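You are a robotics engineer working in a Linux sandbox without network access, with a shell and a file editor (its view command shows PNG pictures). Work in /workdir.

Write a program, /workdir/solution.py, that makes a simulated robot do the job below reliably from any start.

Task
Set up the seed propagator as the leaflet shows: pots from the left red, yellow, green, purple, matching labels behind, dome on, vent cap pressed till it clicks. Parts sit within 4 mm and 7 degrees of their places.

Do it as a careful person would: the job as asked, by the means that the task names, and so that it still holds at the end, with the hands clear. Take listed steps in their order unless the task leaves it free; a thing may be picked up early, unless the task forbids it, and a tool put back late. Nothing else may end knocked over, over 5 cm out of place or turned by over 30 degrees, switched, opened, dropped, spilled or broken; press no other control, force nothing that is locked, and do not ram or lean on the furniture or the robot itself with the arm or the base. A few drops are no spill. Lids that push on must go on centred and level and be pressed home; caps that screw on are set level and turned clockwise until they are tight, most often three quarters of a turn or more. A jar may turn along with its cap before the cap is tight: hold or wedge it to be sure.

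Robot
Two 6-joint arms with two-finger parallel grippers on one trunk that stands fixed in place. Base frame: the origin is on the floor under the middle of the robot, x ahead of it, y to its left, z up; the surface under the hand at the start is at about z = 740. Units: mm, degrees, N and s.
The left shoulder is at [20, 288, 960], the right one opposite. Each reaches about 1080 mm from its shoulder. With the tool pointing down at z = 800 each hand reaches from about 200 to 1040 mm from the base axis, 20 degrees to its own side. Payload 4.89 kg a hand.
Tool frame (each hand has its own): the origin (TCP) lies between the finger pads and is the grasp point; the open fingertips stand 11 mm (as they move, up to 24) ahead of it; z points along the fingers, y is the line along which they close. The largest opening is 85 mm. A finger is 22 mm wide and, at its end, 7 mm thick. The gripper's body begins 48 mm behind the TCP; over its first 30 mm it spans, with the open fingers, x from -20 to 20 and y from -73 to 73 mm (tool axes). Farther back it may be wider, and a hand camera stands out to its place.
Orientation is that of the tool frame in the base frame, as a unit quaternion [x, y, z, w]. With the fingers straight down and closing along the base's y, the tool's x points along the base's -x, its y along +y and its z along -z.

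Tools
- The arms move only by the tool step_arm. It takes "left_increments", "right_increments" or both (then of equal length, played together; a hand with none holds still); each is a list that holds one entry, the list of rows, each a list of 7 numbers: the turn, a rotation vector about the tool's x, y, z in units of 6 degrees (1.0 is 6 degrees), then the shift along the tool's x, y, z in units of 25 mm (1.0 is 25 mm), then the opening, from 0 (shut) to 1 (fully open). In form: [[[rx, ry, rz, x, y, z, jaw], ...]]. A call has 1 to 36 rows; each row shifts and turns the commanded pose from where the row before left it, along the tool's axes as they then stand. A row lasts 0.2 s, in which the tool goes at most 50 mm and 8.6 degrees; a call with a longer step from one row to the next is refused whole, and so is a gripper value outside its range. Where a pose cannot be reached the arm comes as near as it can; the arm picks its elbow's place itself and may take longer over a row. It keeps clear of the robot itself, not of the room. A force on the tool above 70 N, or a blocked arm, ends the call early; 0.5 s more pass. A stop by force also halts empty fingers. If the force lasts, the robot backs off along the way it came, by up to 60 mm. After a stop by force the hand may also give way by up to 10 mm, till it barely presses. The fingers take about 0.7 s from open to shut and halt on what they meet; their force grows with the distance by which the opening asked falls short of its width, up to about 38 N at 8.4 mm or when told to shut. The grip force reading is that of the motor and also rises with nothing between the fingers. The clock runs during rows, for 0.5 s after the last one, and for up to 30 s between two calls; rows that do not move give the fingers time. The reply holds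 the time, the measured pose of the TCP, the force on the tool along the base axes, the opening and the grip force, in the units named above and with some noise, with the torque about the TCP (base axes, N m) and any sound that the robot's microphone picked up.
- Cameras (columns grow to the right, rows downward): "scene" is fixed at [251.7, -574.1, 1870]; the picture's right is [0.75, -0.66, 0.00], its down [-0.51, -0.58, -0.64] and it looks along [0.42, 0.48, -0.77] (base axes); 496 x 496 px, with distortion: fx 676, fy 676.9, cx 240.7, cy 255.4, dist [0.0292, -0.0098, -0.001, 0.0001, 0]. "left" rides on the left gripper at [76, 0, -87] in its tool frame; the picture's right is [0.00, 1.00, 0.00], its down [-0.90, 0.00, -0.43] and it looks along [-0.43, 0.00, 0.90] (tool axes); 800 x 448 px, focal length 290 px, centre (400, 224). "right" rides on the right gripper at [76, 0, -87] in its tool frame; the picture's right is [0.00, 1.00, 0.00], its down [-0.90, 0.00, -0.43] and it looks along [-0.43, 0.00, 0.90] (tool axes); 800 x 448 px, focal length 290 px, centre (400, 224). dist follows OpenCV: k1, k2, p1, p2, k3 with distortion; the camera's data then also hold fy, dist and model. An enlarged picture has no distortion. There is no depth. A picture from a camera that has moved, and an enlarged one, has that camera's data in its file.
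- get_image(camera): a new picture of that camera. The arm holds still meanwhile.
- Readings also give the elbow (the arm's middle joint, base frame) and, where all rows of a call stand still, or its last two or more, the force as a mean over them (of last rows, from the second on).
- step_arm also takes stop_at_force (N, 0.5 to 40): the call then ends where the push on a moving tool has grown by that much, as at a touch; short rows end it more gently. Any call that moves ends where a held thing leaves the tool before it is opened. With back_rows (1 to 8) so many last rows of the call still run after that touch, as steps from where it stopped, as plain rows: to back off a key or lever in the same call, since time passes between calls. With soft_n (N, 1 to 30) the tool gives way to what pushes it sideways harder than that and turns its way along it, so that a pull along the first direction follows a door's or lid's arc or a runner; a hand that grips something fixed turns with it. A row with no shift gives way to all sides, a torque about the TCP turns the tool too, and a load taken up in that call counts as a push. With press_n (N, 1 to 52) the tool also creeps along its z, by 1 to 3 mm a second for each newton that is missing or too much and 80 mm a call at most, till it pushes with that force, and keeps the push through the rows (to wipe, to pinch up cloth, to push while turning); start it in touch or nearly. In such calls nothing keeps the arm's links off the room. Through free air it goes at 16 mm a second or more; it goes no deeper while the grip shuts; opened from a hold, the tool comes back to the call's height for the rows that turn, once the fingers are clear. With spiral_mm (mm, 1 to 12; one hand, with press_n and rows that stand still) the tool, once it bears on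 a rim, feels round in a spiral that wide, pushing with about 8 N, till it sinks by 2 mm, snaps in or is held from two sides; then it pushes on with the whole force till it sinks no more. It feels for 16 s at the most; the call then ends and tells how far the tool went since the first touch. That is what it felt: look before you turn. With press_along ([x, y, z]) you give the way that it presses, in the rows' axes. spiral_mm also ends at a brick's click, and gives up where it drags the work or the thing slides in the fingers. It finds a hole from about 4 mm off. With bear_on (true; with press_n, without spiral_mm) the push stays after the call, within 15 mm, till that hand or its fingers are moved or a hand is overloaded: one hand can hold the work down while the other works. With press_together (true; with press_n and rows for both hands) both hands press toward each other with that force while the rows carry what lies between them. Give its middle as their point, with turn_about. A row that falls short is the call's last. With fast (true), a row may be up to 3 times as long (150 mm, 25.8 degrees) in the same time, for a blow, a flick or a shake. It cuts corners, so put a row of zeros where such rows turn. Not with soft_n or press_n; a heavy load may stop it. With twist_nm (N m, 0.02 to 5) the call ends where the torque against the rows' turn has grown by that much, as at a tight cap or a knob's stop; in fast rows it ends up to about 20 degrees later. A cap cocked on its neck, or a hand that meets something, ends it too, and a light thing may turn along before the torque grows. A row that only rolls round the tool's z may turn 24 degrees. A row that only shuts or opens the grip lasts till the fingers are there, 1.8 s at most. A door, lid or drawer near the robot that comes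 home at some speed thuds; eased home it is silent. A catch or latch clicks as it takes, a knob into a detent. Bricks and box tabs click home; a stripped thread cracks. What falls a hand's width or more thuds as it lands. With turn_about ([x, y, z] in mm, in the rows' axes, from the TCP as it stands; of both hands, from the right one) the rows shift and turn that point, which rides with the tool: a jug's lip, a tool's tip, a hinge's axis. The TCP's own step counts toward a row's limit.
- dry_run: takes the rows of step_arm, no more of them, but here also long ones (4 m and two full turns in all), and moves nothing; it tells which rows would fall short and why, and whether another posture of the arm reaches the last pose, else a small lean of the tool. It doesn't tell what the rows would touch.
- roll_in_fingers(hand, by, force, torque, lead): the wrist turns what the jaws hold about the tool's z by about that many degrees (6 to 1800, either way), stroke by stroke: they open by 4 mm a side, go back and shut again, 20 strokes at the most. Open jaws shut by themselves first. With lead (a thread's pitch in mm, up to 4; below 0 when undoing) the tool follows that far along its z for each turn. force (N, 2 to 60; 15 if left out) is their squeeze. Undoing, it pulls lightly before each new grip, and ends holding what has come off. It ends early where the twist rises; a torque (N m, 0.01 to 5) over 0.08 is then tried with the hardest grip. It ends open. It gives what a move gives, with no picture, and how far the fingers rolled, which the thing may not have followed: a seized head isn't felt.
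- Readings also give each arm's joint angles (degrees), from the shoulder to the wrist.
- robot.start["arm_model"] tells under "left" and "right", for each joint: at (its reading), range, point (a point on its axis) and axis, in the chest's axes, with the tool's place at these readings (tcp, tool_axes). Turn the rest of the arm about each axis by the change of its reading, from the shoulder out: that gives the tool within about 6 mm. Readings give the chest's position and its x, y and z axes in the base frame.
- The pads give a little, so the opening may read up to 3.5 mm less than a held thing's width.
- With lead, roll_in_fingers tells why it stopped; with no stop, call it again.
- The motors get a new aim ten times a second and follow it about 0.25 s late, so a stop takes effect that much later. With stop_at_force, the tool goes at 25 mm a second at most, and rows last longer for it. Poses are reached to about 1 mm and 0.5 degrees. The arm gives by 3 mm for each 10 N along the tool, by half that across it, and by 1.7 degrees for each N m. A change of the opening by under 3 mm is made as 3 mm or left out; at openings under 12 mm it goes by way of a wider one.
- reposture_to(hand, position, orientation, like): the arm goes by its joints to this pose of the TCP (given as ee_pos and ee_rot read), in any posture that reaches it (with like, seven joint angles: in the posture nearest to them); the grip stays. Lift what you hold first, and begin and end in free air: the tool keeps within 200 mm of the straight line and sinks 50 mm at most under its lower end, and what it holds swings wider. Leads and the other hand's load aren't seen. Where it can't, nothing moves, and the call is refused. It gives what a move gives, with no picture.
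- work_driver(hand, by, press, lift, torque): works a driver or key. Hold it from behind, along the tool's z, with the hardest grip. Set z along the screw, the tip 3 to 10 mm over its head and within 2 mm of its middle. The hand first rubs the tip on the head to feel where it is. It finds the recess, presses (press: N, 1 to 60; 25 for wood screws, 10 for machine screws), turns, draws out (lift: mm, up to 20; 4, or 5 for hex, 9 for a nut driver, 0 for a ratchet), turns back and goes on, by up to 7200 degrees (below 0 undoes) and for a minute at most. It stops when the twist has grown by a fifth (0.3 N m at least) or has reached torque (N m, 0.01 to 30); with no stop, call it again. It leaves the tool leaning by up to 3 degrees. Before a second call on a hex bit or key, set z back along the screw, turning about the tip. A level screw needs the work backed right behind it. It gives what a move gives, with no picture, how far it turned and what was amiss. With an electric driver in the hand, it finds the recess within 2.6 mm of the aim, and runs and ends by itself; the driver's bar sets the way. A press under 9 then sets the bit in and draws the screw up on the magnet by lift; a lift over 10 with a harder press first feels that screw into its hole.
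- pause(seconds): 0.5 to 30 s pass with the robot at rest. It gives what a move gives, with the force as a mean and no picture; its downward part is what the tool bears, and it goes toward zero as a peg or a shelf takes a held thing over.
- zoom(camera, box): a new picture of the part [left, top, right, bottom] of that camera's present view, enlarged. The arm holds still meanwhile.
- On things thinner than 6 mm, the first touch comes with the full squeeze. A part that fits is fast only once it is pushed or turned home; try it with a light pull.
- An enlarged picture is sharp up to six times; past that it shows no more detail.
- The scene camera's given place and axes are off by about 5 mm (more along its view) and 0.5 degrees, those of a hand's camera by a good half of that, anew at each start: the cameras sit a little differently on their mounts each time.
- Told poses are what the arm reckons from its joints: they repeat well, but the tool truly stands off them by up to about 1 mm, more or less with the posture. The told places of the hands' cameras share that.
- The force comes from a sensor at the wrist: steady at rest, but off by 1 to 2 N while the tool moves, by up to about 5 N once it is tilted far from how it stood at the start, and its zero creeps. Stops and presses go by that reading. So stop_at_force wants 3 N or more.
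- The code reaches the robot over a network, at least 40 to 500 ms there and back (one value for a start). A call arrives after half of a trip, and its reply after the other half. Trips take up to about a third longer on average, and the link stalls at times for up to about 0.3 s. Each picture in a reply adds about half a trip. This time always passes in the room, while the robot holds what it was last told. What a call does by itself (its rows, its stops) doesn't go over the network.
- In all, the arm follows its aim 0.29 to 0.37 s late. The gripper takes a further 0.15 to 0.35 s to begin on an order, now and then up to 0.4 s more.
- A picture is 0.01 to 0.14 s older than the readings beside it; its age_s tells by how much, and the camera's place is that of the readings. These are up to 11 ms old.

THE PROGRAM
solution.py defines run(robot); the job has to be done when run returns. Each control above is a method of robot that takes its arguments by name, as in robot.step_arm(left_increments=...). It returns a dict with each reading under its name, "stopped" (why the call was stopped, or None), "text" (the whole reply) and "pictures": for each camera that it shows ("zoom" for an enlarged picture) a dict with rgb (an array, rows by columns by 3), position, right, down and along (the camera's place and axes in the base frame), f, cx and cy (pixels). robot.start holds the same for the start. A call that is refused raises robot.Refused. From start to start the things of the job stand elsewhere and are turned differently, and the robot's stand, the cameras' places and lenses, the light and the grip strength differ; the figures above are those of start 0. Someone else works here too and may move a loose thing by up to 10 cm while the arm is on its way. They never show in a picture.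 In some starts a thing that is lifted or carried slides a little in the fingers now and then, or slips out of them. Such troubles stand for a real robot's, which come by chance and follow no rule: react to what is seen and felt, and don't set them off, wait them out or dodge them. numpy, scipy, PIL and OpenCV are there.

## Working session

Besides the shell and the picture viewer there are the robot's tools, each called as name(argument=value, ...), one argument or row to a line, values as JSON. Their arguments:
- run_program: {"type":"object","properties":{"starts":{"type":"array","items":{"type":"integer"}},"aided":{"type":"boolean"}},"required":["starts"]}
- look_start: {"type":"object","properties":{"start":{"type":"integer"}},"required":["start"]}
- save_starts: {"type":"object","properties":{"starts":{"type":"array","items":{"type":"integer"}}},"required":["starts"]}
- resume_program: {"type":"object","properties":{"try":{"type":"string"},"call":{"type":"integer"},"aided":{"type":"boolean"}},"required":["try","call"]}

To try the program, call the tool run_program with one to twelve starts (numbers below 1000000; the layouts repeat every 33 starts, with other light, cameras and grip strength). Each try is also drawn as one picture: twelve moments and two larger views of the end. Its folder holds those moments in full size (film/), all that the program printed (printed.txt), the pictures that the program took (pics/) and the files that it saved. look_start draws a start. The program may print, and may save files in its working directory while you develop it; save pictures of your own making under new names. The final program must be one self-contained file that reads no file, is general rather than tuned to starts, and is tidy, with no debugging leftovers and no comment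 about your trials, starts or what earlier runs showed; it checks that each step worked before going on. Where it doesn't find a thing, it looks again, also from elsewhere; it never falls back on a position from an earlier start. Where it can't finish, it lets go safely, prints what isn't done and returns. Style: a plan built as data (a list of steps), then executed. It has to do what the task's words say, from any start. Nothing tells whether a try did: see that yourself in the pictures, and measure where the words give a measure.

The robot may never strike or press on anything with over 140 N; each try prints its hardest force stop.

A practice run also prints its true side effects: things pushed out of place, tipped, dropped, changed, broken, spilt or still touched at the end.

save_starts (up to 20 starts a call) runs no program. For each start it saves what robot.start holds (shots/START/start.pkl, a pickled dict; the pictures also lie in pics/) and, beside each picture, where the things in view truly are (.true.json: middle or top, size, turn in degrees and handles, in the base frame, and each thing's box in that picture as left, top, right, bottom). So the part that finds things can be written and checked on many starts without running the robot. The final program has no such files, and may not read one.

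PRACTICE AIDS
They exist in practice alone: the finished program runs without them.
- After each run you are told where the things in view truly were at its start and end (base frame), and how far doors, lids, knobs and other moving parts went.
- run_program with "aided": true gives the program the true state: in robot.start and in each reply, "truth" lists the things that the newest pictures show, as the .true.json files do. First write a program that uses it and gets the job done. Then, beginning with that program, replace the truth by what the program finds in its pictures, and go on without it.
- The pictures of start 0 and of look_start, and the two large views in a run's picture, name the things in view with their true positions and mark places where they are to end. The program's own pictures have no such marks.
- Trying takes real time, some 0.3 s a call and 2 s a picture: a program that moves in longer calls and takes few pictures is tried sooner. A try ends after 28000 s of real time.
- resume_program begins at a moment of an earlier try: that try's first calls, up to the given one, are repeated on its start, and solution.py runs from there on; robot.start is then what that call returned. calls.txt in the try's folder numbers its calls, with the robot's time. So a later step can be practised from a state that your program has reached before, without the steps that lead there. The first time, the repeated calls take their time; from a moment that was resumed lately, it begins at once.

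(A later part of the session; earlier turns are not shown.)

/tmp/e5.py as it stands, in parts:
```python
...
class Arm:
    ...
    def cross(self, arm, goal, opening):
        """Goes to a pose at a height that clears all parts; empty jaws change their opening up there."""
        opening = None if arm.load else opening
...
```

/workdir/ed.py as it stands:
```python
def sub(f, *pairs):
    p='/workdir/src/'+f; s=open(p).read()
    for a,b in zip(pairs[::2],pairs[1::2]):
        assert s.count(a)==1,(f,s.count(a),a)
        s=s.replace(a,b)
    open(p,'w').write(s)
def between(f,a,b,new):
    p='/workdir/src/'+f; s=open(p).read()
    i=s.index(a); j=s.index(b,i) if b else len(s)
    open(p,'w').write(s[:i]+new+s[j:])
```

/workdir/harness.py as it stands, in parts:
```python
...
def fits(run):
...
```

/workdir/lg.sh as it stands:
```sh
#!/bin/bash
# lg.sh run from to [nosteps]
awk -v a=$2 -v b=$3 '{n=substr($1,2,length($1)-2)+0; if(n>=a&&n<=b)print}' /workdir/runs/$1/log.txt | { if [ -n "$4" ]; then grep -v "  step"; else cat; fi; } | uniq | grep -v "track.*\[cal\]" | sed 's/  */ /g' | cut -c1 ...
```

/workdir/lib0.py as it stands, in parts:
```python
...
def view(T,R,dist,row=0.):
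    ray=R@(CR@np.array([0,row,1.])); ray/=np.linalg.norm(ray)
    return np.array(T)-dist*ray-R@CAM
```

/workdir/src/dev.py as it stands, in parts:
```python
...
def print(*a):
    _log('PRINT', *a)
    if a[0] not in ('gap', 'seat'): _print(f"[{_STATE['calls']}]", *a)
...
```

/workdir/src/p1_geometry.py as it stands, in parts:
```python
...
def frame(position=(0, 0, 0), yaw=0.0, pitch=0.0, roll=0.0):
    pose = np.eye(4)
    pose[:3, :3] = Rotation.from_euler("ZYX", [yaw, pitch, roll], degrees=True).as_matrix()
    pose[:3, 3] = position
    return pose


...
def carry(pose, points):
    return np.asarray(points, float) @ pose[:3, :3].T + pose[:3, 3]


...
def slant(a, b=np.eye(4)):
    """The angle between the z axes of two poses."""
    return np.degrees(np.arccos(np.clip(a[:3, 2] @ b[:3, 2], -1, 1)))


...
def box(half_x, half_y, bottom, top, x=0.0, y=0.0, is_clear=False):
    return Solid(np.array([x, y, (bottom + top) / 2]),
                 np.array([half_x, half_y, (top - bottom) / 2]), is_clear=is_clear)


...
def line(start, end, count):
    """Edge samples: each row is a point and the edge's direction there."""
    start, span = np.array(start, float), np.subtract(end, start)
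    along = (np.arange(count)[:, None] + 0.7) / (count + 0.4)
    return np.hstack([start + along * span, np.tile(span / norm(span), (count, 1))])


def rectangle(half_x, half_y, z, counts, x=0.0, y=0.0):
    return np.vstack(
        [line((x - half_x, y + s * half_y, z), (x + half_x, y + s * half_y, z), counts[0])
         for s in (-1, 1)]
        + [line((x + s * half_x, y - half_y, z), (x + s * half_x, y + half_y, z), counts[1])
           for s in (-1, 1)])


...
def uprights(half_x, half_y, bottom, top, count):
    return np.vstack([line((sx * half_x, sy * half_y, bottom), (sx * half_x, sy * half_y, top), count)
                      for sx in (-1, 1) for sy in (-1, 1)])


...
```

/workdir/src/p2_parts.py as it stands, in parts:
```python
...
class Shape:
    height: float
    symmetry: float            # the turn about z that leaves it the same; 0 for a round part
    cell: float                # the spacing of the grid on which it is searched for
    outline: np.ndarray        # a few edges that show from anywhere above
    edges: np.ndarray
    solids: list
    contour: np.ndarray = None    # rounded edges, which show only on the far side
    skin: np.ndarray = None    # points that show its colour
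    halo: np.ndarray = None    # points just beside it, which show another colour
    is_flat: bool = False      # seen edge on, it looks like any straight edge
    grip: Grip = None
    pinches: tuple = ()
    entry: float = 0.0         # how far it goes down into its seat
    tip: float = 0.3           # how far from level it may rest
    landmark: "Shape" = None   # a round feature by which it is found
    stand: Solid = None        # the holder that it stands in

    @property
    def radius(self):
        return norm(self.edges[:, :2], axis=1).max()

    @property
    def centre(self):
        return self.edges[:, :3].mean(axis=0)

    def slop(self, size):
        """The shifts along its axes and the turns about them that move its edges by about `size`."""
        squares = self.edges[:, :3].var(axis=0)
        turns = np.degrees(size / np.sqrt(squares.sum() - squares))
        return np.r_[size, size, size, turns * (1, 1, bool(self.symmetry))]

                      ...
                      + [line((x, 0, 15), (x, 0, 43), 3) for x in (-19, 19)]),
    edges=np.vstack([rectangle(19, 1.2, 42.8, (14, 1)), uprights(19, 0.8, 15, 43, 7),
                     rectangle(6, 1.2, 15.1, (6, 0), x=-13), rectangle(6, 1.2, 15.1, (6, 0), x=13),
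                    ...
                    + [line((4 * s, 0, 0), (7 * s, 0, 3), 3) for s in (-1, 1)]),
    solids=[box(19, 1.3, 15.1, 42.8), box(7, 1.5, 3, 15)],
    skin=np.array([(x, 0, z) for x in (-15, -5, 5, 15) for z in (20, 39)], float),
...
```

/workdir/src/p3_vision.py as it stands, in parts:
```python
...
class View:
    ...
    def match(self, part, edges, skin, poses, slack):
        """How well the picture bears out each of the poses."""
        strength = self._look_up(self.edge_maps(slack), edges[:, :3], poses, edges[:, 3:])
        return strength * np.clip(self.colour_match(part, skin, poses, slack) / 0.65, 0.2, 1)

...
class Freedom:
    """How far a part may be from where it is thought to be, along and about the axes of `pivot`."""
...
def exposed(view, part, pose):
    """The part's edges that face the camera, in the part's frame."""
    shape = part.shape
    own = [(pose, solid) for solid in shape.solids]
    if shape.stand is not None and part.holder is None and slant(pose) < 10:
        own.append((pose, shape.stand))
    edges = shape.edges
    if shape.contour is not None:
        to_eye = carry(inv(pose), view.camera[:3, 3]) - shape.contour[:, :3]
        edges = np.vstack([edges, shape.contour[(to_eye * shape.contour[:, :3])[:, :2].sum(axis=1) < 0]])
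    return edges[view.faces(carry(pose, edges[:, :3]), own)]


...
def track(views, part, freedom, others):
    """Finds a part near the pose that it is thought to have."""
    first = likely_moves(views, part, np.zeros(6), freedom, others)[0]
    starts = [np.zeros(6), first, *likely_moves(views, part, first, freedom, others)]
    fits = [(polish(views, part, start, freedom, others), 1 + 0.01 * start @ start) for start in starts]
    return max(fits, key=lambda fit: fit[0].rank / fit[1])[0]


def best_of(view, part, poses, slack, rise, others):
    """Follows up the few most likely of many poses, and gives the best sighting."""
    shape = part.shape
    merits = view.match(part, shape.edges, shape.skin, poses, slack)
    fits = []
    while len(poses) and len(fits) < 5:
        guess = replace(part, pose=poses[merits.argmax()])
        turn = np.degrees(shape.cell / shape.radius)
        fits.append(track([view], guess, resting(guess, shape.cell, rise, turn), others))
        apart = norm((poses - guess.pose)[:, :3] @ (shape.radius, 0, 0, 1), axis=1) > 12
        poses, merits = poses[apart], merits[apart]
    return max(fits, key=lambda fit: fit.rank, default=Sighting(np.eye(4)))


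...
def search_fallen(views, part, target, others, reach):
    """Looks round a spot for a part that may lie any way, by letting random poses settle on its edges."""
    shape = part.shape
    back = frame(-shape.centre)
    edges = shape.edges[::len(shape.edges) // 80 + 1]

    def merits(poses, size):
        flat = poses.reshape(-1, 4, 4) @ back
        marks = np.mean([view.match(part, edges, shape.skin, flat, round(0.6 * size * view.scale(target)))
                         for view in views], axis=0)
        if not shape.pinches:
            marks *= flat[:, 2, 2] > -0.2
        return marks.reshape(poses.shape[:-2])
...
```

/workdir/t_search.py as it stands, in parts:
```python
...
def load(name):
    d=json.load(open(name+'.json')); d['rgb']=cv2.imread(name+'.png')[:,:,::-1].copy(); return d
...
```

run_program(
  starts=[11,16,7,10],
  aided=true,
)

```text
start 11: the program ran to its end; ended at 583 s after 277 calls; force stops 0; side effects: none; picture: runs/019_start11/film.png
truly, at the start (base frame, mm): stoneware trough middle [802.0, 140.0, 766.0], turned -90.0 degrees; pot plate middle [817.0, 376.0, 769.0], turned 0.0 degrees; clear dome middle [817.0, 504.0, 798.0], turned 0.0 degrees; red seedling pot middle [789.0, -160.0, 778.0], turned -4.0 degrees; tomato label middle [855.0, -63.0, 773.0], turned -91.0 degrees; yellow seedling pot middle [693.0, -70.0, 778.0], turned 16.0 degrees; pepper label middle [895.0, -150.0, 773.0], turned -91.0 degrees; green seedling pot middle [790.0, -62.0, 778.0], turned -91.0 degrees; basil label middle [853.0, -149.0, 773.0], turned -91.0 degrees; purple seedling pot middle [707.0, -156.0, 778.0], turned -37.0 degrees; eggplant label middle [897.0, -64.0, 773.0], turned -91.0 degrees; vent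 cap middle [942.0, -108.0, 760.0], turned -91.0 degrees
truly, at the end (base frame, mm): stoneware trough middle [802.0, 140.0, 766.0], turned -90.0 degrees; pot plate middle [803.0, 140.0, 795.0], turned -90.0 degrees; clear dome middle [803.0, 140.0, 828.0], turned -90.0 degrees; red seedling pot middle [793.0, 251.0, 775.0], turned 26.0 degrees; tomato label middle [834.0, 251.0, 800.0], turned -89.0 degrees; yellow seedling pot middle [794.0, 185.0, 775.0], turned 7.0 degrees; pepper label middle [834.0, 185.0, 800.0], turned -91.0 degrees; green seedling pot middle [793.0, 95.0, 775.0], turned -32.0 degrees; basil label middle [834.0, 95.0, 800.0], turned -90.0 degrees; purple seedling pot middle [793.0, 30.0, 775.0], turned -58.0 degrees; eggplant label middle [834.0, 29.0, 800.0], turned -89.0 degrees; vent cap middle [803.0, 140.0, 877.0], turned -68.0 degrees
[244] Trying to set the vent cap on: the cap slipped out of the fingers.
calls 277 cpu 104

start 16: the program ran to its end; ended at 532 s after 265 calls; force stops 0; side effects: none; picture: runs/019_start16/film.png
truly, at the start (base frame, mm): stoneware trough middle [802.0, 190.0, 766.0], turned -90.0 degrees; pot plate middle [817.0, 426.0, 769.0], turned 0.0 degrees; clear dome middle [835.0, 621.0, 798.0], turned -25.0 degrees; red seedling pot middle [770.0, -110.0, 778.0], turned 86.0 degrees; tomato label middle [853.0, -24.0, 773.0], turned -91.0 degrees; yellow seedling pot middle [701.0, -21.0, 778.0], turned -91.0 degrees; pepper label middle [893.0, -110.0, 773.0], turned -91.0 degrees; green seedling pot middle [788.0, -22.0, 778.0], turned -91.0 degrees; basil label middle [851.0, -110.0, 773.0], turned -91.0 degrees; purple seedling pot middle [699.0, -107.0, 778.0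], turned -91.0 degrees; eggplant label middle [895.0, -24.0, 773.0], turned -91.0 degrees; vent cap middle [940.0, -68.0, 760.0], turned -91.0 degrees; seedling board middle [812.0, -66.0, 753.0], turned -91.0 degrees
truly, at the end (base frame, mm): stoneware trough middle [802.0, 190.0, 766.0], turned -90.0 degrees; pot plate middle [803.0, 190.0, 795.0], turned -90.0 degrees; clear dome middle [802.0, 190.0, 828.0], turned -90.0 degrees; red seedling pot middle [793.0, 302.0, 775.0], turned 165.0 degrees; tomato label middle [834.0, 302.0, 800.0], turned -91.0 degrees; yellow seedling pot middle [793.0, 235.0, 775.0], turned -111.0 degrees; pepper label middle [834.0, 235.0, 800.0], turned -91.0 degrees; green seedling pot middle [793.0, 145.0, 775.0], turned -31.0 degrees; basil label middle [834.0, 145.0, 800.0], turned -91.0 degrees; purple seedling pot middle [793.0, 80.0, 775.0], turned -61.0 degrees; eggplant label middle [834.0, 80.0, 800.0], turned -90.0 degrees; vent cap middle [802.0, 190.0, 876.0], turned -72.0 degrees
calls 265 cpu 97

start 7: the program ran to its end; ended at 560 s after 297 calls; force stops 0; side effects: none; picture: runs/019_start7/film.png
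truly, at the start (base frame, mm): stoneware trough middle [852.0, 40.0, 766.0], turned -90.0 degrees; pot plate middle [867.0, 276.0, 769.0], turned 0.0 degrees; clear dome middle [867.0, 404.0, 798.0], turned 0.0 degrees; red seedling pot middle [842.0, -263.0, 778.0], turned -90.0 degrees; tomato label middle [907.0, -177.0, 773.0], turned -90.0 degrees; yellow seedling pot middle [755.0, -177.0, 778.0], turned -90.0 degrees; pepper label middle [949.0, -263.0, 773.0], turned -90.0 degrees; green seedling pot middle [830.0, -186.0, 778.0], turned 162.0 degrees; basil label middle [907.0, -263.0, 773.0], turned -90.0 degrees; purple seedling pot middle [755.0, -263.0, 778.0], turned -90.0 degrees; eggplant label middle [949.0, -177.0, 773.0], turned -90.0 degrees; vent cap middle [995.0, -220.0, 760.0], turned -90.0 degrees; seedling board middle [867.0, -220.0, 753.0], turned -90.0 degrees
truly, at the end (base frame, mm): stoneware trough middle [852.0, 40.0, 766.0], turned -90.0 degrees; pot plate middle [853.0, 40.0, 795.0], turned -90.0 degrees; clear dome middle [853.0, 40.0, 828.0], turned -90.0 degrees; red seedling pot middle [843.0, 152.0, 775.0], turned -50.0 degrees; tomato label middle [884.0, 151.0, 800.0], turned -90.0 degrees; yellow seedling pot middle [844.0, 85.0, 775.0], turned -100.0 degrees; pepper label middle [884.0, 85.0, 800.0], turned -90.0 degrees; green seedling pot middle [844.0, -5.0, 775.0], turned -168.0 degrees; basil label middle [884.0, -5.0, 800.0], turned -90.0 degrees; purple seedling pot middle [844.0, -70.0, 775.0], turned -40.0 degrees; eggplant label middle [884.0, -71.0, 800.0], turned -90.0 degrees; vent cap middle [853.0, 40.0, 876.0], turned -81.0 degrees
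truly, parts that move: breaker panel door turns from 0 (shut) to 100 (open) degrees: 0 at the start, 0 to 0 on the way, 0 at the end
[177] Trying to stick the yellow label in: the yellow label stuck 18 mm above its seat.
[186] Trying to stick the yellow label in: the yellow label stuck 17 mm above its seat.
[195] Trying to stick the yellow label in: the yellow label stuck 18 mm above its seat.
calls 297 cpu 98

start 10: the program ran to its end; ended at 601 s after 269 calls; force stops 0; side effects: none; picture: runs/019_start10/film.png
truly, at the start (base frame, mm): stoneware trough middle [852.0, 40.0, 766.0], turned -90.0 degrees; pot plate middle [867.0, 276.0, 769.0], turned 0.0 degrees; clear dome middle [867.0, 404.0, 798.0], turned 0.0 degrees; red seedling pot middle [842.0, -263.0, 778.0], turned -90.0 degrees; tomato label middle [907.0, -177.0, 773.0], turned -90.0 degrees; yellow seedling pot middle [755.0, -177.0, 778.0], turned -90.0 degrees; pepper label middle [949.0, -263.0, 773.0], turned -90.0 degrees; green seedling pot middle [830.0, -180.0, 778.0], turned -176.0 degrees; basil label middle [907.0, -263.0, 773.0], turned -90.0 degrees; purple seedling pot middle [755.0, -263.0, 778.0], turned -90.0 degrees; eggplant label middle [949.0, -177.0, 773.0], turned -90.0 degrees; vent cap middle [995.0, -220.0, 760.0], turned -90.0 degrees
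truly, at the end (base frame, mm): stoneware trough middle [852.0, 40.0, 766.0], turned -90.0 degrees; pot plate middle [852.0, 40.0, 795.0], turned -90.0 degrees; clear dome middle [851.0, 41.0, 828.0], turned -90.0 degrees; red seedling pot middle [843.0, 151.0, 775.0], turned -51.0 degrees; tomato label middle [884.0, 151.0, 800.0], turned -90.0 degrees; yellow seedling pot middle [843.0, 86.0, 775.0], turned -100.0 degrees; pepper label middle [884.0, 85.0, 800.0], turned -90.0 degrees; green seedling pot middle [843.0, -5.0, 775.0], turned -146.0 degrees; basil label middle [883.0, -5.0, 800.0], turned -89.0 degrees; purple seedling pot middle [842.0, -70.0, 775.0], turned -40.0 degrees; eggplant label middle [883.0, -71.0, 800.0], turned -89.0 degrees; vent cap middle [851.0, 41.0, 876.0], turned -70.0 degrees; laundry lamp switch middle [640.0, 666.0, 1101.0], turned to 12.0 degrees (shut -12.0, open 12.0)
truly, parts that move: laundry lamp switch turns from -12 (shut) to 12 (open) degrees: 12 at the start, 12 to 12 on the way, 12 at the end
calls 269 cpu 89
```

```bash
cd /workdir && ./lg.sh 019_start7 165 205; echo; ./lg.sh 019_start11 236 277 x
```

```text
[165] step right 10 {'stop_at_force': 6.0} [946.3, -262.5, 798.4] F [0.1, -1.0, 1.5] w 49.9 t 337.6 
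[166] track yellow label OK h1.00 s0.98 c0.88 m0.72 [ 949.2 -262.7 752.9] -90.2 t0.3 ERR [0.3 0.3 1.4] -0.2 tilt 0.3/0
[167] step right 1 [946.2, -262.5, 798.4] F [0.1, -0.9, 1.4] w 38.0 t 340.2 
[168] step right 6 [946.2, -262.4, 815.9] F [0.1, -0.2, -0.4] w 38.0 t 342.1 
[169] step right 5 [945.9, -262.3, 847.9] F [0.4, -0.5, -0.3] w 38.0 t 344.4 
[170] step right 15 [881.2, 86.2, 863.7] F [0.2, -0.9, -0.1] w 38.0 t 348.1 
[171] track yellow label OK h0.81 s0.71 c0.96 m0.70 [884.2 86.3 818.3] -90.6 t0.1 ERR [0.3 0.3 0.8] -0.6 tilt 0.1/1
[171] track yellow label OK h0.81 s0.83 c0.96 m0.69 [881.1 86.4 821.1] -90.2 t0.4 ERR [-2.8 0.3 3.6] -0.2 tilt 0.4/1
[172] track propagator OK h0.46 s0.83 c1.00 m0.78 [852.2 40.4 741.1] -90.2 t0.0 ERR [0.2 0.4 1.1] -0.2 tilt 0.0/0
[172] track plate OK h0.36 s0.94 c1.00 m0.82 [852.1 40.7 779. ] -90.0 t0.0 ERR [0.1 0.7 1. ] -0.0 tilt 0.0/0
[173] step right 6 [883.2, 85.8, 843.9] F [0.6, -0.5, 0.7] w 38.0 t 351.3 
[174] track yellow label OK h0.82 s0.79 c0.94 m0.67 [883. 85.9 801.4] -90.2 t0.8 ERR [-2.7 0.8 3.9] -0.2 tilt 0.8/1
[174] track yellow label OK h0.81 s0.84 c0.94 m0.67 [885.6 85.9 798.9] -90.7 t1.0 ERR [-0.2 0.7 1.4] -0.7 tilt 1.0/1
[175] track propagator OK h0.42 s0.83 c1.00 m0.75 [852.3 40.4 740.9] -90.2 t0.0 ERR [0.3 0.4 0.9] -0.2 tilt 0.0/0
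[175] track plate OK h0.31 s0.92 c1.00 m0.81 [852.1 40.7 778.9] -90.0 t0.0 ERR [0.1 0.7 0.9] -0.0 tilt 0.0/0
[176] step right 14 {'stop_at_force': 6.0} [882.8, 85.5, 840.1] F [0.4, -0.4, 0.8] w 38.0 t 354.3 stopped in row 6 (right hand): TOUCH 
[176] PRINT gap first yellow label 17.7
[177] step right 22 {'stop_at_force': 13} [882.7, 85.3, 840.1] F [0.1, -0.5, 2.1] w 38.0 t 357.1 stopped in row 11 (right hand): TOUCH 
[177] PRINT gap yellow label 17.7
[177] PRINT Trying to stick the yellow label in: the yellow label stuck 18 mm above its seat.
[178] step right 6 [882.7, 85.1, 859.7] F [0.5, -0.2, 0.1] w 38.0 t 359.1 
[179] step right 1 [882.9, 86.6, 862.8] F [0.8, -0.8, -0.6] w 38.0 t 360.0 
[180] track yellow label OK h0.81 s0.84 c0.97 m0.69 [883.3 86.9 820.3] -90.3 t0.6 ERR [-2.9 0.8 3.8] -0.3 tilt 0.6/1
[180] track yellow label OK h0.81 s0.81 c0.97 m0.69 [883. 86.9 820.6] -90.1 t1.0 ERR [-3.4 0.7 4.1] -0.1 tilt 1.0/1
[181] track propagator OK h0.47 s0.89 c1.00 m0.78 [852.3 40.5 741. ] -90.2 t0.0 ERR [0.3 0.5 1. ] -0.2 tilt 0.0/0
[181] track plate OK h0.36 s0.97 c1.00 m0.83 [852.2 40.8 778.9] -90.0 t0.0 ERR [0.2 0.8 0.9] -0.0 tilt 0.0/0
[182] step right 5 [882.9, 85.4, 843.9] F [0.7, -0.9, 0.6] w 38.0 t 362.9 
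[183] track yellow label OK h0.81 s0.80 c0.94 m0.67 [882.7 85.4 800.9] -89.7 t0.1 ERR [-3.3 0.4 3.4] -0.7 tilt 0.1/1
[183] track yellow label OK h0.81 s0.79 c0.95 m0.70 [883.7 85.6 800.1] -90.5 t2.8 ERR [-3.4 0.4 2.6] -1.5 tilt 2.8/1
[184] track propagator OK h0.41 s0.81 c1.00 m0.75 [852.2 40.5 740.8] -90.2 t0.0 ERR [0.2 0.5 0.8] -0.2 tilt 0.0/0
[184] track plate OK h0.30 s0.89 c1.00 m0.80 [852.1 40.8 778.7] -90.0 t0.0 ERR [0.1 0.8 0.7] -0.0 tilt 0.0/0
[185] step right 14 {'stop_at_force': 6.0} [883.0, 85.3, 840.2] F [0.6, -0.2, 2.1] w 38.0 t 365.8 stopped in row 6 (right hand): TOUCH 
[185] PRINT gap first yellow label 17.5
[186] step right 22 {'stop_at_force': 13} [883.3, 85.7, 840.2] F [0.2, -0.6, 1.5] w 38.0 t 368.7 stopped in row 11 (right hand): TOUCH 
[186] PRINT gap yellow label 17.5
[186] PRINT Trying to stick the yellow label in: the yellow label stuck 17 mm above its seat.
[187] step right 6 [883.1, 85.9, 860.1] F [0.5, -0.6, -0.1] w 38.0 t 370.6 
[188] step right 1 [883.7, 86.4, 861.9] F [0.1, -0.4, 0.1] w 38.0 t 371.6 
[189] track yellow label OK h0.81 s0.84 c0.97 m0.70 [883.7 86.3 819.6] -89.8 t0.4 ERR [-3.2 0.3 4.1] -0.8 tilt 0.4/0
[189] track yellow label OK h0.81 s0.81 c0.97 m0.70 [883.4 86.3 819.9] -89.9 t0.1 ERR [-3.5 0.3 4.4] -0.9 tilt 0.1/0
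[190] track propagator OK h0.47 s0.88 c1.00 m0.77 [852.2 40.4 741. ] -90.2 t0.0 ERR [0.2 0.4 1. ] -0.2 tilt 0.0/0
[190] track plate OK h0.36 s0.97 c1.00 m0.82 [852.1 40.7 778.9] -90.0 t0.0 ERR [0.1 0.7 0.9] -0.0 tilt 0.0/0
[191] step right 5 [883.3, 85.4, 843.3] F [0.2, -0.2, 1.0] w 38.0 t 374.5 
[192] track yellow label OK h0.82 s0.78 c0.94 m0.65 [883.5 85.3 800.7] -89.8 t0.2 ERR [-3.4 0.3 3.2] -0.8 tilt 0.2/1
[192] track yellow label OK h0.81 s0.80 c0.95 m0.69 [886.3 85.3 798.5] -90.0 t1.1 ERR [-1.2 0.3 1. ] -1.0 tilt 1.1/1
[193] track propagator OK h0.41 s0.80 c1.00 m0.73 [852.3 40.3 741. ] -90.2 t0.0 ERR [0.3 0.3 1. ] -0.2 tilt 0.0/0
[193] track plate OK h0.31 s0.91 c1.00 m0.78 [852.2 40.6 778.9] -90.0 t0.0 ERR [0.2 0.5 0.9] -0.0 tilt 0.0/0
[194] step right 14 {'stop_at_force': 6.0} [883.1, 85.6, 840.2] F [-0.3, -0.6, 1.9] w 38.0 t 377.6 stopped in row 7 (right hand): TOUCH 
[194] PRINT gap first yellow label 17.7
[195] step right 22 {'stop_at_force': 13} [882.6, 85.5, 840.1] F [0.2, -0.6, 1.4] w 38.0 t 380.5 stopped in row 12 (right hand): TOUCH 
[195] PRINT gap yellow label 17.6
[195] PRINT Trying to stick the yellow label in: the yellow label stuck 18 mm above its seat.
[196] step right 6 [882.3, 85.2, 859.7] F [0.6, -0.3, -0.1] w 38.0 t 382.4 
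[197] step right 1 [883.2, 85.8, 862.4] F [-0.2, -1.1, -0.2] w 38.0 t 383.4 
[198] track yellow label OK h0.81 s0.81 c0.97 m0.67 [883.9 85.5 820.2] -89.8 t0.7 ERR [-3.3 0.5 3.7] 0.2 tilt 0.7/1
[198] track yellow label OK h0.81 s0.79 c0.97 m0.70 [886.7 85.4 817.8] -89.9 t1.4 ERR [-0.9 0.5 1.3] 0.1 tilt 1.4/1
[199] track propagator OK h0.47 s0.88 c1.00 m0.78 [852.3 40.3 741. ] -90.2 t0.0 ERR [0.3 0.3 1. ] -0.2 tilt 0.0/0
[199] track plate OK h0.36 s0.99 c1.00 m0.83 [852.2 40.6 778.9] -90.0 t0.0 ERR [0.2 0.6 0.9] -0.0 tilt 0.0/0
[200] step right 5 [883.3, 85.8, 843.1] F [0.4, -0.7, 0.0] w 38.0 t 386.4 
[201] track yellow label OK h0.81 s0.91 c0.94 m0.70 [884.5 85.7 799.2] -90.0 t2.0 ERR [-3.2 -0.3 2.7] -0.0 tilt 2.0/1
[201] track yellow label OK h0.81 s0.91 c0.94 m0.70 [885.5 85.7 798.3] -89.9 t1.2 ERR [-2. -0.3 1.8] 0.1 tilt 1.2/1
[202] track propagator OK h0.41 s0.81 c1.00 m0.75 [852.2 40.4 741. ] -90.2 t0.0 ERR [0.2 0.4 1. ] -0.2 tilt 0.0/0
[202] track plate OK h0.30 s0.91 c1.00 m0.80 [852.1 40.6 779. ] -90.0 t0.0 ERR [0.1 0.6 1. ] -0.0 tilt 0.0/0
[203] step right 1 [883.7, 86.3, 845.3] F [0.5, -0.5, 0.2] w 38.0 t 388.4 
[204] track yellow label OK h0.81 s0.89 c0.96 m0.71 [883.3 86.3 801.8] -89.5 t0.3 ERR [-2.6 0.2 3.3] 0.5 tilt 0.3/1
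[204] track yellow label OK h0.81 s0.91 c0.96 m0.73 [885. 86.3 800.3] -89.7 t1.6 ERR [-0.4 0.2 1.8] 0.3 tilt 1.6/1
[205] track propagator OK h0.41 s0.84 c1.00 m0.75 [852.1 40.4 741.1] -90.2 t0.0 ERR [0.1 0.4 1.1] -0.2 tilt 0.0/0
[205] track plate OK h0.31 s0.96 c1.00 m0.79 [851.9 40.7 779. ] -90.0 t0.0 ERR [-0.1 0.7 1. ] -0.0 tilt 0.0/0

[238] track cap OK h1.00 s0.89 c0.90 m0.65 [ 941.7 -108.1 751.2] -0.0 t0.1 ERR [-0.2 -0.1 -0.8] 0.0 tilt 0.1/0
[241] track cap OK h1.00 s0.99 c0.78 m0.69 [ 941.9 -108.3 751.1] -0.0 t0.1 ERR [-0. -0.3 -0.9] 0.0 tilt 0.1/0
[244] PRINT Trying to set the vent cap on: the cap slipped out of the fingers.
[250] search cap OK h1.00 s0.85 c0.90 m0.76 [ 948.6 -106.2 751.8] -0.0 t0.0 ERR [-1.4 -0.2 -0.2] 0.0 tilt 0.0/0
[250] search cap no h1.00 s0.44 c0.89 m0.61 [ 955.6 -107.6 741.4] 0.0 t0.1 ERR [ 5.6 -1.5 -10.6] 0.0 tilt 0.1/0
[250] search cap OK h1.00 s0.73 c0.90 m0.73 [ 948.9 -106.3 751.9] -0.0 t0.0 ERR [-1.1 -0.3 -0.1] 0.0 tilt 0.0/0
[250] search cap no h1.00 s0.44 c0.90 m0.61 [ 956.1 -105.8 741.6] 0.0 t0.1 ERR [ 6.1 0.2 -10.4] 0.0 tilt 0.1/0
[250] track cap OK h1.00 s0.81 c0.90 m0.75 [ 949.4 -106.2 751.2] -0.0 t1.7 ERR [-0.8 -0.3 -0.8] 0.0 tilt 1.7/0
[250] track cap OK h1.00 s0.82 c0.90 m0.75 [ 949.4 -106.2 751.2] -0.0 t1.8 ERR [-0.8 -0.3 -0.8] 0.0 tilt 1.8/0
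[250] search_fallen cap OK h1.00 s0.79 c0.91 m0.74 [ 949.1 -106.2 751.9] -25.8 t2.9 ERR [-1.3 -0.3 -0.1] 0.0 tilt 2.9/0
[250] route cap right w 38 slant 17 rel 15 yaw 10 turn -70 0s
[252] track cap OK h1.00 s0.89 c0.89 m0.67 [ 949.1 -105.9 751.1] -0.0 t0.2 ERR [-0.9 0.1 -0.9] 0.0 tilt 0.2/0
[255] track cap OK h1.00 s0.97 c0.70 m0.71 [ 949.4 -105.9 751.4] -0.0 t0.2 ERR [-0.6 0.2 -0.6] 0.0 tilt 0.2/0
[260] track cap OK h0.84 s0.99 c0.87 m0.77 [804.3 139.6 900.8] 19.9 t0.4 ERR [ 0.4 0.5 -1.2] 0.0 tilt 0.4/0
[261] track propagator OK h0.40 s0.71 c1.00 m0.48 [802.5 139.6 739.4] -90.0 t0.1 ERR [ 0.5 -0.4 -0.6] -0.0 tilt 0.1/0
[261] track dome OK h0.56 s0.81 c1.00 m0.55 [802.4 139.8 781.8] 89.6 t0.0 ERR [-0.7 -0.2 0.3] -0.4 tilt 0.0/0
[263] track cap OK h0.84 s1.00 c0.83 m0.80 [802.4 139.4 881.6] 19.8 t0.3 ERR [ 0.4 0.4 -0.4] 0.0 tilt 0.3/0
[263] track cap OK h0.84 s1.00 c0.83 m0.81 [802.5 139.4 881.6] 19.9 t0.3 ERR [ 0.4 0.4 -0.4] 0.0 tilt 0.3/0
[264] track propagator OK h0.40 s0.76 c1.00 m0.50 [802.6 139.5 739.6] -90.0 t0.0 ERR [ 0.6 -0.5 -0.4] -0.0 tilt 0.0/0
[264] track dome OK h0.33 s0.84 c1.00 m0.51 [802.4 139.7 782. ] 89.6 t0.0 ERR [-0.6 -0.3 0.5] -0.4 tilt 0.0/0
[265] PRINT gap cap 0.4
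[268] track propagator OK h0.43 s0.74 c1.00 m0.51 [802.5 139.6 739.6] -90.0 t0.0 ERR [ 0.5 -0.4 -0.4] 0.0 tilt 0.0/0
[268] track dome OK h0.40 s0.75 c1.00 m0.60 [802.4 139.8 782.2] 89.6 t0.0 ERR [-0.6 -0.2 0.7] -0.4 tilt 0.0/0
[268] track cap OK h1.00 s0.80 c1.00 m0.76 [802.2 140.1 868.7] 19.8 t0.3 ERR [-0.7 0.1 -0.3] 0.0 tilt 0.3/0
[268] track cap OK h1.00 s0.86 c1.00 m0.76 [801.9 139.8 869.1] 19.8 t0.7 ERR [-1.1 -0.1 0.1] 0.0 tilt 0.7/0
[268] PRINT seat cap [ 0.2 0.1 86.5] 0.3 False
[271] track propagator OK h0.45 s0.66 c1.00 m0.48 [804.4 139.9 740.1] -89.9 t0.0 ERR [ 2.4 -0.1 0.1] 0.1 tilt 0.0/0
[271] track dome OK h0.33 s0.84 c1.00 m0.61 [804.5 140.2 782.5] 89.9 t0.1 ERR [1.5 0.2 1. ] -0.1 tilt 0.1/0
[271] track cap OK h0.64 s0.90 c1.00 m0.67 [804.3 140.2 868.7] 19.9 t0.3 ERR [ 1.3 0.2 -0.3] 0.0 tilt 0.3/0
[271] track cap OK h0.64 s0.93 c1.00 m0.67 [804.2 140.2 868.9] 19.9 t0.5 ERR [ 1.2 0.2 -0.1] 0.0 tilt 0.5/0
[271] PRINT seat cap [ 0. 0.2 86.3] 0.4 False
[276] track propagator OK h0.50 s0.69 c1.00 m0.50 [804.3 139.9 740. ] -89.9 t0.0 ERR [ 2.3 -0.1 -0. ] 0.1 tilt 0.0/0
[276] track dome OK h0.34 s0.78 c1.00 m0.60 [804.6 140.2 782.3] 90.1 t0.1 ERR [1.6 0.2 0.8] 0.1 tilt 0.1/0
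[276] track cap OK h0.75 s0.86 c1.00 m0.70 [804.4 140.2 868.6] 19.9 t0.2 ERR [ 1.4 0.2 -0.4] 0.0 tilt 0.2/0
[276] track cap OK h0.75 s0.86 c1.00 m0.70 [804.3 140.2 868.9] 19.9 t0.5 ERR [ 1.3 0.2 -0.1] 0.0 tilt 0.5/0
[276] PRINT seat cap [-0. 0.1 86.3] 0.3 False
```

```bash
cd /workdir && cat tmp/mont.py; python3 tmp/mont.py tmp/a.jpg 2 0 runs/019_start7/ov166.jpg runs/019_start7/ov171.jpg runs/019_start7/ov174.jpg runs/019_start7/ov175.jpg
```

```text
import sys,cv2,numpy as np
# mont.py out cols rot files...
out,cols,rot=sys.argv[1],int(sys.argv[2]),int(sys.argv[3])
ims=[cv2.imread(f) for f in sys.argv[4:]]
if rot: ims=[i[::-1,::-1] for i in ims]
h=max(i.shape[0] for i in ims); w=max(i.shape[1] for i in ims)
ims=[cv2.copyMakeBorder(np.ascontiguousarray(i),0,h-i.shape[0],0,w-i.shape[1],0) for i in ims]
while len(ims)%cols: ims.append(np.zeros_like(ims[0]))
cv2.imwrite(out,np.vstack([np.hstack(ims[i:i+cols]) for i in range(0,len(ims),cols)]))
```

View /workdir/tmp/a.jpg

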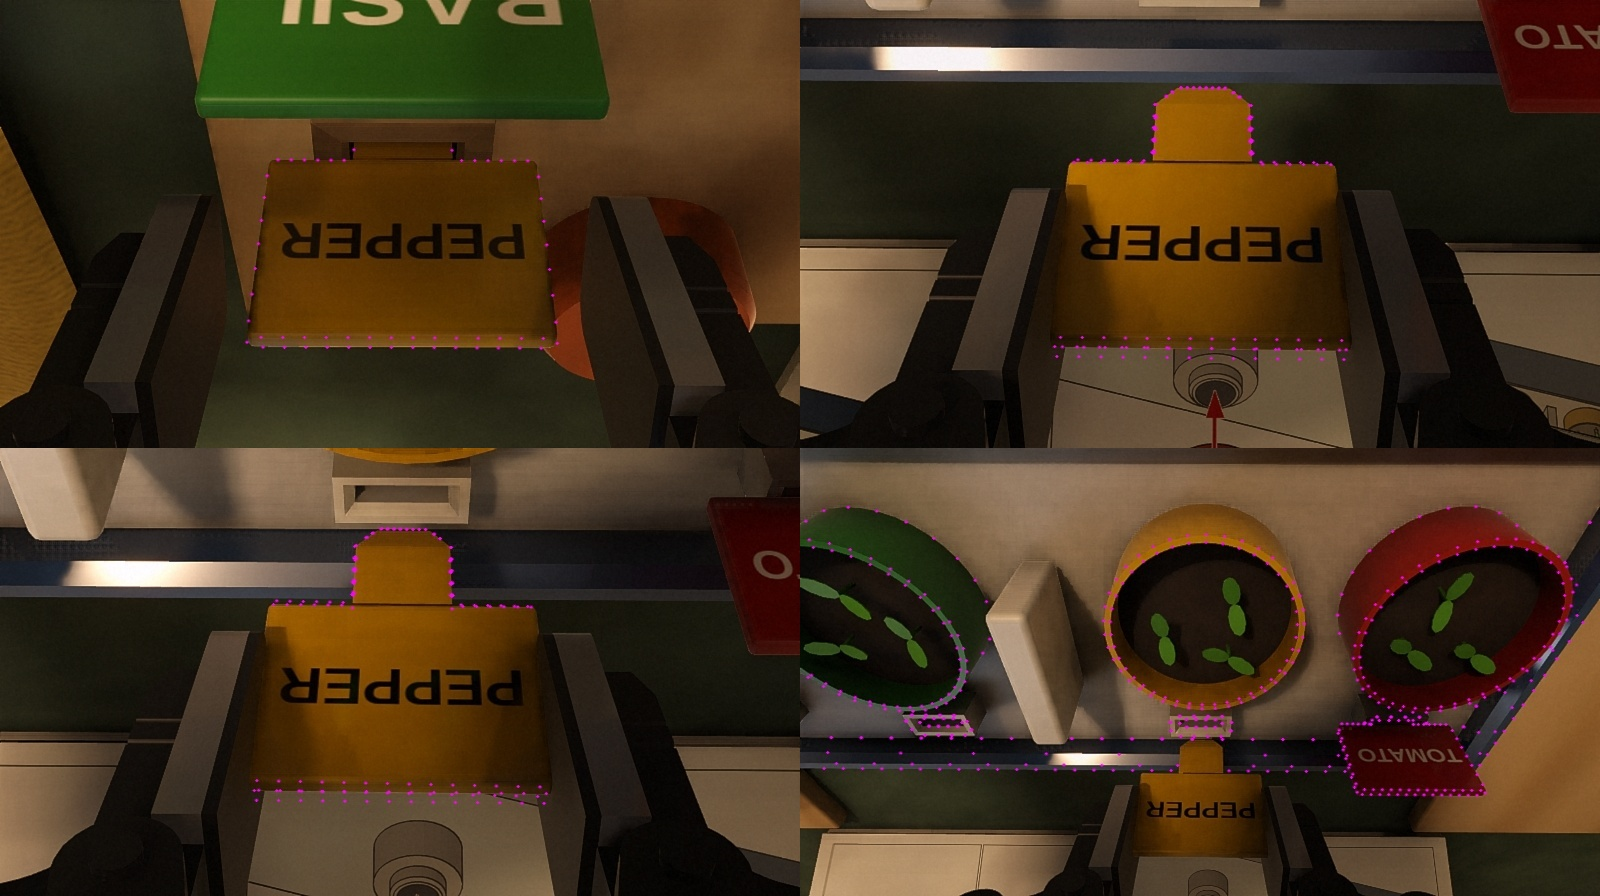

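```bash
cd /workdir && cat > t_slide.py <<'EOF'
from harness import *
import os
# true pose of held parts in the tool frame, per grasp
for r in sorted(os.listdir('runs')):
    if not r[:3] in ('015','016','017','019'): continue
    try: rec,F=pickle.load(open(f'runs/{r}/rec.pkl','rb'))
    except Exception as e: continue
    last=None; seen=set()
    for f in F:
        if f['kind']!='track' or not f.get('truth') or 'centre' not in f['truth'] or f['name']=='propagator': continue
        c=f['call']
        if (c,f['name']) in seen: continue
        seen.add((c,f['name']))
        q=rec[c][2]; side=rec[c][1]['camera']
        T=frame(q[side+'_ee_pos']); T[:3,:3]=Rotation.from_quat(q[side+'_ee_rot']).as_matrix()
        loc=carry(inv(T),f['truth']['centre'])
        if f.get('held') and last and last[0]==f['name']:
            d=loc-last[1]; dt=f['truth']['tilt']-last[2]
            if abs(d[0])>2 or abs(d[2])>2 or abs(dt)>2.5: print(r,c,f['name'],'d',d.round(1),'tilt',last[2],f['truth']['tilt'],'lean',round(180-slant(T)))
        last=(f['name'],loc,f['truth']['tilt'])
EOF
python3 t_slide.py
```

```text
Traceback (most recent call last):
  File "/workdir/t_slide.py", line 15, in <module>
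    T=frame(q[side+'_ee_pos']); T[:3,:3]=Rotation.from_quat(q[side+'_ee_rot']).as_matrix()
            ~^^^^^^^^^^^^^^^^
KeyError: 'left_ee_pos'
```

```bash
cd /workdir && python3 - <<'EOF'
s=open('t_slide.py').read()
s=s.replace("q=rec[c][2]; side=rec[c][1]['camera']","side=rec[c][1]['camera']; q=next(rec[k][2] for k in range(c,-1,-1) if side+'_ee_pos' in rec[k][2])")
open('t_slide.py','w').write(s)
EOF
python3 t_slide.py
```

```text
015_start0 55 plate d [ 0.4 -0.4  3.9] tilt 0 2 lean 0
015_start16 229 dome d [-0.1  2.5  0.4] tilt 6 0 lean 0
015_start2 225 dome d [-0.7  1.6  0.2] tilt 6 1 lean 1
015_start23 248 dome d [-0.1  1.1 -0.1] tilt 7 0 lean 1
017_start3 48 plate d [-0.5  0.2 -0.3] tilt 3 0 lean 3
017_start6 58 plate d [ 0.3 -0.4  0.4] tilt 3 0 lean 3
019_start16 57 plate d [0.6 2.2 4. ] tilt 0 2 lean 0
019_start16 75 red pot d [-0.2 -1.1  5.1] tilt 0 0 lean 0
019_start16 229 dome d [0.5 1.9 0.9] tilt 6 1 lean 5
```

```bash
cd /workdir && cat t_track.py; cat > t_held.py <<'EOF'
from harness import *
import os
only=os.environ.get('ONLY','label'); E=[]
for r in sys.argv[1:]:
    prev=None
    for f,views,part,others in fits(r):
        if f['kind']!='track' or not f.get('held') or only not in f['name'] or not f['truth']: continue
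        s=track(views(),part,Freedom(*f['arg']),others)
        if f['arg'][1][0]<2: prev=(f['call'],s); continue
        if not prev or prev[0]!=f['call']: continue
        still=prev[1]; g=s if s.rank>1.15*still.rank else still
        e=lambda s: carry(s.pose,(0,0,part.shape.height/2))-f['truth']['centre']
        E.append(np.r_[e(still),e(s),s.rank/max(still.rank,1e-3)])
        if g is s or abs(e(s)[0])>2.5: print(r,f['call'],f['name'],'still',e(still).round(1),f"{still.support:.2f}",'slid',e(s).round(1),f"{s.support:.2f} t{slant(s.pose):.1f} ratio {E[-1][-1]:.2f}",flush=True)
E=np.array(E); print(len(E),E.mean(0),E.std(0))
EOF
time python3 t_held.py 019_start7 019_start10 019_start11 019_start16 017_start1 017_start3
```

```text
from harness import *
import collections,os
if os.environ.get('ALT'): exec(open(os.environ['ALT']).read())
rng=np.random.default_rng(1); R=collections.defaultdict(list); t0=time.time(); n=0
for run in sys.argv[1:]:
    last=None
    for f,view,part,others in fits(run):
        if f['kind']!='track' or not f['sure'] or (f['call'],f['name'])==last: continue
        if f['name'].endswith('pot') and rng.random()<.8: continue
        last=(f['call'],f['name']); v=view()
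        part.pose=f['got']; ref=polish(v,part,np.zeros(6),resting(part,1,1,1),others)
        if ref.support<.7: continue
        for k in range(2):
            mk=lambda: resting(part,4,2,2) if f['name']!='propagator' else resting(part,2,1,.5,.1)
            part.pose=ref.pose; part.pose=mk().moved(ref.pose,rng.normal(size=6)*.8)
            s=track(v,part,mk(),others); n+=1; E=in_view(v,part,ref.pose,others)[0][:,:3]
            e=norm(carry(s.pose,E)-carry(ref.pose,E),axis=1).mean()
            R[f['name'].split()[-1]].append((e,s.is_sure,s.support,s.support*s.merit/(ref.support*ref.merit),f['call']))
for k,v in R.items():
    v=np.array(v); bad=v[:,0]>1.2
    print(k,len(v),'bad',bad.sum(),'worse',(bad&(v[:,3]<.93)).sum(),'med',np.median(v[:,0]).round(2),[(round(a,1),round(c,2),round(d,2),int(e)) for a,b,c,d,e in v[bad][:7].tolist()])
print((time.time()-t0)/n)
019_start7 180 yellow label still [-2.9  0.8  3.8] 0.84 slid [-3.4  0.7  4.1] 0.81 t1.0 ratio 0.97
019_start7 189 yellow label still [-3.2  0.3  4.1] 0.84 slid [-3.5  0.3  4.4] 0.81 t0.1 ratio 0.97
019_start7 192 yellow label still [-3.4  0.3  3.2] 0.78 slid [-3.4  0.4  2. ] 0.91 t0.1 ratio 1.12
56 [-0.67  0.11  0.5  -0.19  0.11  0.08  1.  ] [1.32 0.47 1.4  1.2  0.5  1.43 0.05]
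real	0m16.226s
user	0m15.904s
sys	0m0.493s
```

```bash
cd /workdir && python3 - <<'EOF'
from ed import *
sub('src/p2_parts.py',
"    contour: np.ndarray = None    # rounded edges, which show only on the far side",
"    contour: np.ndarray = None    # rounded upper edges, anticlockwise; they show only against the background",
"""    edges=np.vstack([rectangle(19, 1.2, 42.8, (14, 1)), uprights(19, 0.8, 15, 43, 7),""",
"""    edges=np.vstack([rectangle(19, 1.2, 42.8, (0, 1)), uprights(19, 0.8, 15, 43, 7),""",
"""    solids=[box(19, 1.3, 15.1, 42.8), box(7, 1.5, 3, 15)],""",
"""    contour=np.vstack([line((19 * s, 1.2 * s, 42.8), (-19 * s, 1.2 * s, 42.8), 20) for s in (-1, 1)]),
    solids=[box(19, 1.3, 15.1, 42.8), box(7, 1.5, 3, 15)],""",
"""    @property
    def radius(self):""",
"""    @property
    def all_edges(self):
        return self.edges if self.contour is None else np.vstack([self.edges, self.contour[::2]])

    @property
    def radius(self):""")
sub('src/p3_vision.py',
"""        edges = np.vstack([edges, shape.contour[(to_eye * shape.contour[:, :3])[:, :2].sum(axis=1) < 0]])""",
"""        outward = np.cross(to_eye, shape.contour[:, 3:])[:, 2]
        edges = np.vstack([edges, shape.contour[outward * to_eye[:, 2] < 0]])""",
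"merits = view.match(part, shape.edges, shape.skin, poses, slack)","merits = view.match(part, shape.all_edges, shape.skin, poses, slack)",
"edges = shape.edges[::len(shape.edges) // 80 + 1]","edges = shape.all_edges[::len(shape.all_edges) // 80 + 1]")
EOF
python3 t_held.py 019_start7 019_start10 019_start11 019_start16 017_start1 017_start3 017_start4 017_start5 017_start6 017_start8 017_start9 017_start12 017_start13
```

```text
019_start7 180 yellow label still [-2.9  0.8  3.8] 0.84 slid [-3.4  0.7  4.1] 0.81 t1.0 ratio 0.97
019_start7 189 yellow label still [-3.2  0.3  4.1] 0.84 slid [-3.5  0.3  4.4] 0.81 t0.1 ratio 0.97
019_start7 192 yellow label still [-3.4  0.3  3.2] 0.78 slid [-3.4  0.4  2. ] 0.91 t0.1 ratio 1.12
017_start4 193 green label still [-1.   0.2  0.2] 0.83 slid [-0.7  0.2  0.8] 0.87 t3.6 ratio 1.16
017_start5 155 red label still [ 0.7  0.7 -1.3] 0.88 slid [ 3.1  0.4 -4.5] 0.84 t1.4 ratio 0.93
017_start6 164 red label still [-0.2 -1.4  0.3] 0.67 slid [-3.8 -1.3  4.3] 0.90 t0.5 ratio 1.41
017_start6 170 red label still [-3.4 -1.7  3.3] 0.75 slid [ 0.6 -1.9 -0.3] 0.80 t2.8 ratio 1.24
017_start13 229 purple label still [ 1.3 -0.2  1.4] 0.87 slid [ 2.7  0.2 -0.8] 0.78 t1.3 ratio 0.79
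116 [-0.37  0.02  0.4   0.01  0.03  0.07  1.01] [1.17 0.63 1.19 1.18 0.62 1.34 0.07]Traceback (most recent call last):
  File "<stdin>", line 2, in <module>
  File "/workdir/ed.py", line 2, in sub
    p='/workdir/src/'+f; s=open(p).read()
                           ~~~~^^^
FileNotFoundError: [Errno 2] No such file or directory: '/workdir/src/src/p2_parts.py'
```

```bash
cd /workdir && python3 - <<'EOF'
from ed import *
sub('p2_parts.py',
"    contour: np.ndarray = None    # rounded edges, which show only on the far side",
"    contour: np.ndarray = None    # rounded upper edges, anticlockwise; they show only against the background",
"""    edges=np.vstack([rectangle(19, 1.2, 42.8, (14, 1)), uprights(19, 0.8, 15, 43, 7),""",
"""    edges=np.vstack([rectangle(19, 1.2, 42.8, (0, 1)), uprights(19, 0.8, 15, 43, 7),""",
"""    solids=[box(19, 1.3, 15.1, 42.8), box(7, 1.5, 3, 15)],""",
"""    contour=np.vstack([line((19 * s, 1.2 * s, 42.8), (-19 * s, 1.2 * s, 42.8), 20) for s in (-1, 1)]),
    solids=[box(19, 1.3, 15.1, 42.8), box(7, 1.5, 3, 15)],""",
"""    @property
    def radius(self):""",
"""    @property
    def all_edges(self):
        return self.edges if self.contour is None else np.vstack([self.edges, self.contour[::2]])

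    @property
    def radius(self):""")
sub('p3_vision.py',
"""        edges = np.vstack([edges, shape.contour[(to_eye * shape.contour[:, :3])[:, :2].sum(axis=1) < 0]])""",
"""        outward = np.cross(to_eye, shape.contour[:, 3:])[:, 2]
        edges = np.vstack([edges, shape.contour[outward * to_eye[:, 2] < 0]])""",
"merits = view.match(part, shape.edges, shape.skin, poses, slack)","merits = view.match(part, shape.all_edges, shape.skin, poses, slack)",
"edges = shape.edges[::len(shape.edges) // 80 + 1]","edges = shape.all_edges[::len(shape.all_edges) // 80 + 1]")
EOF
python3 t_held.py 019_start7 019_start10 019_start11 019_start16 017_start1 017_start3 017_start4 017_start5 017_start6 017_start8 017_start9 017_start12 017_start13
```

```text
019_start11 186 green label still [-1.4 -0.2 -0.3] 0.82 slid [-3.6 -0.1  3.1] 0.84 t1.8 ratio 1.02
019_start16 190 green label still [-1.7  0.8 -2.5] 0.86 slid [-3.   0.8 -1.6] 0.90 t2.4 ratio 1.02
017_start3 154 red label still [-1.5 -0.6  0. ] 0.83 slid [-3.6 -0.6  2.3] 0.92 t0.4 ratio 1.21
017_start4 175 yellow label still [-1.  -0.4 -0.2] 0.93 slid [-5.4 -0.5  2. ] 1.00 t3.8 ratio 1.09
017_start4 193 green label still [-1.1  0.3  0.4] 0.89 slid [-3.7  0.1  3.6] 0.90 t1.2 ratio 1.03
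017_start5 173 yellow label still [ 0.2  0.9 -0.6] 0.78 slid [ 3.2  0.7 -2.6] 0.79 t2.8 ratio 0.96
017_start5 206 purple label still [ 0.8  0.9 -0.9] 0.75 slid [ 2.1  0.7 -2. ] 0.88 t2.2 ratio 1.17
017_start6 164 red label still [-0.1 -1.4  0.2] 0.67 slid [ 0.5 -1.3 -0.3] 0.89 t0.8 ratio 1.39
017_start6 170 red label still [-3.4 -1.7  3.3] 0.72 slid [ 1.2 -1.8 -0.8] 0.84 t3.3 ratio 1.39
017_start6 173 red label still [ 0.9 -1.1 -1.1] 0.83 slid [ 2.8 -0.9 -2.6] 0.83 t1.3 ratio 0.97
017_start9 183 green label still [-0.4 -1.2  1.7] 0.89 slid [-2.9 -1.   4.9] 0.89 t1.6 ratio 1.04
116 [-0.36  0.03  0.3  -0.12  0.02  0.14  1.02] [1.14 0.63 1.1  1.39 0.6  1.36 0.08]
```

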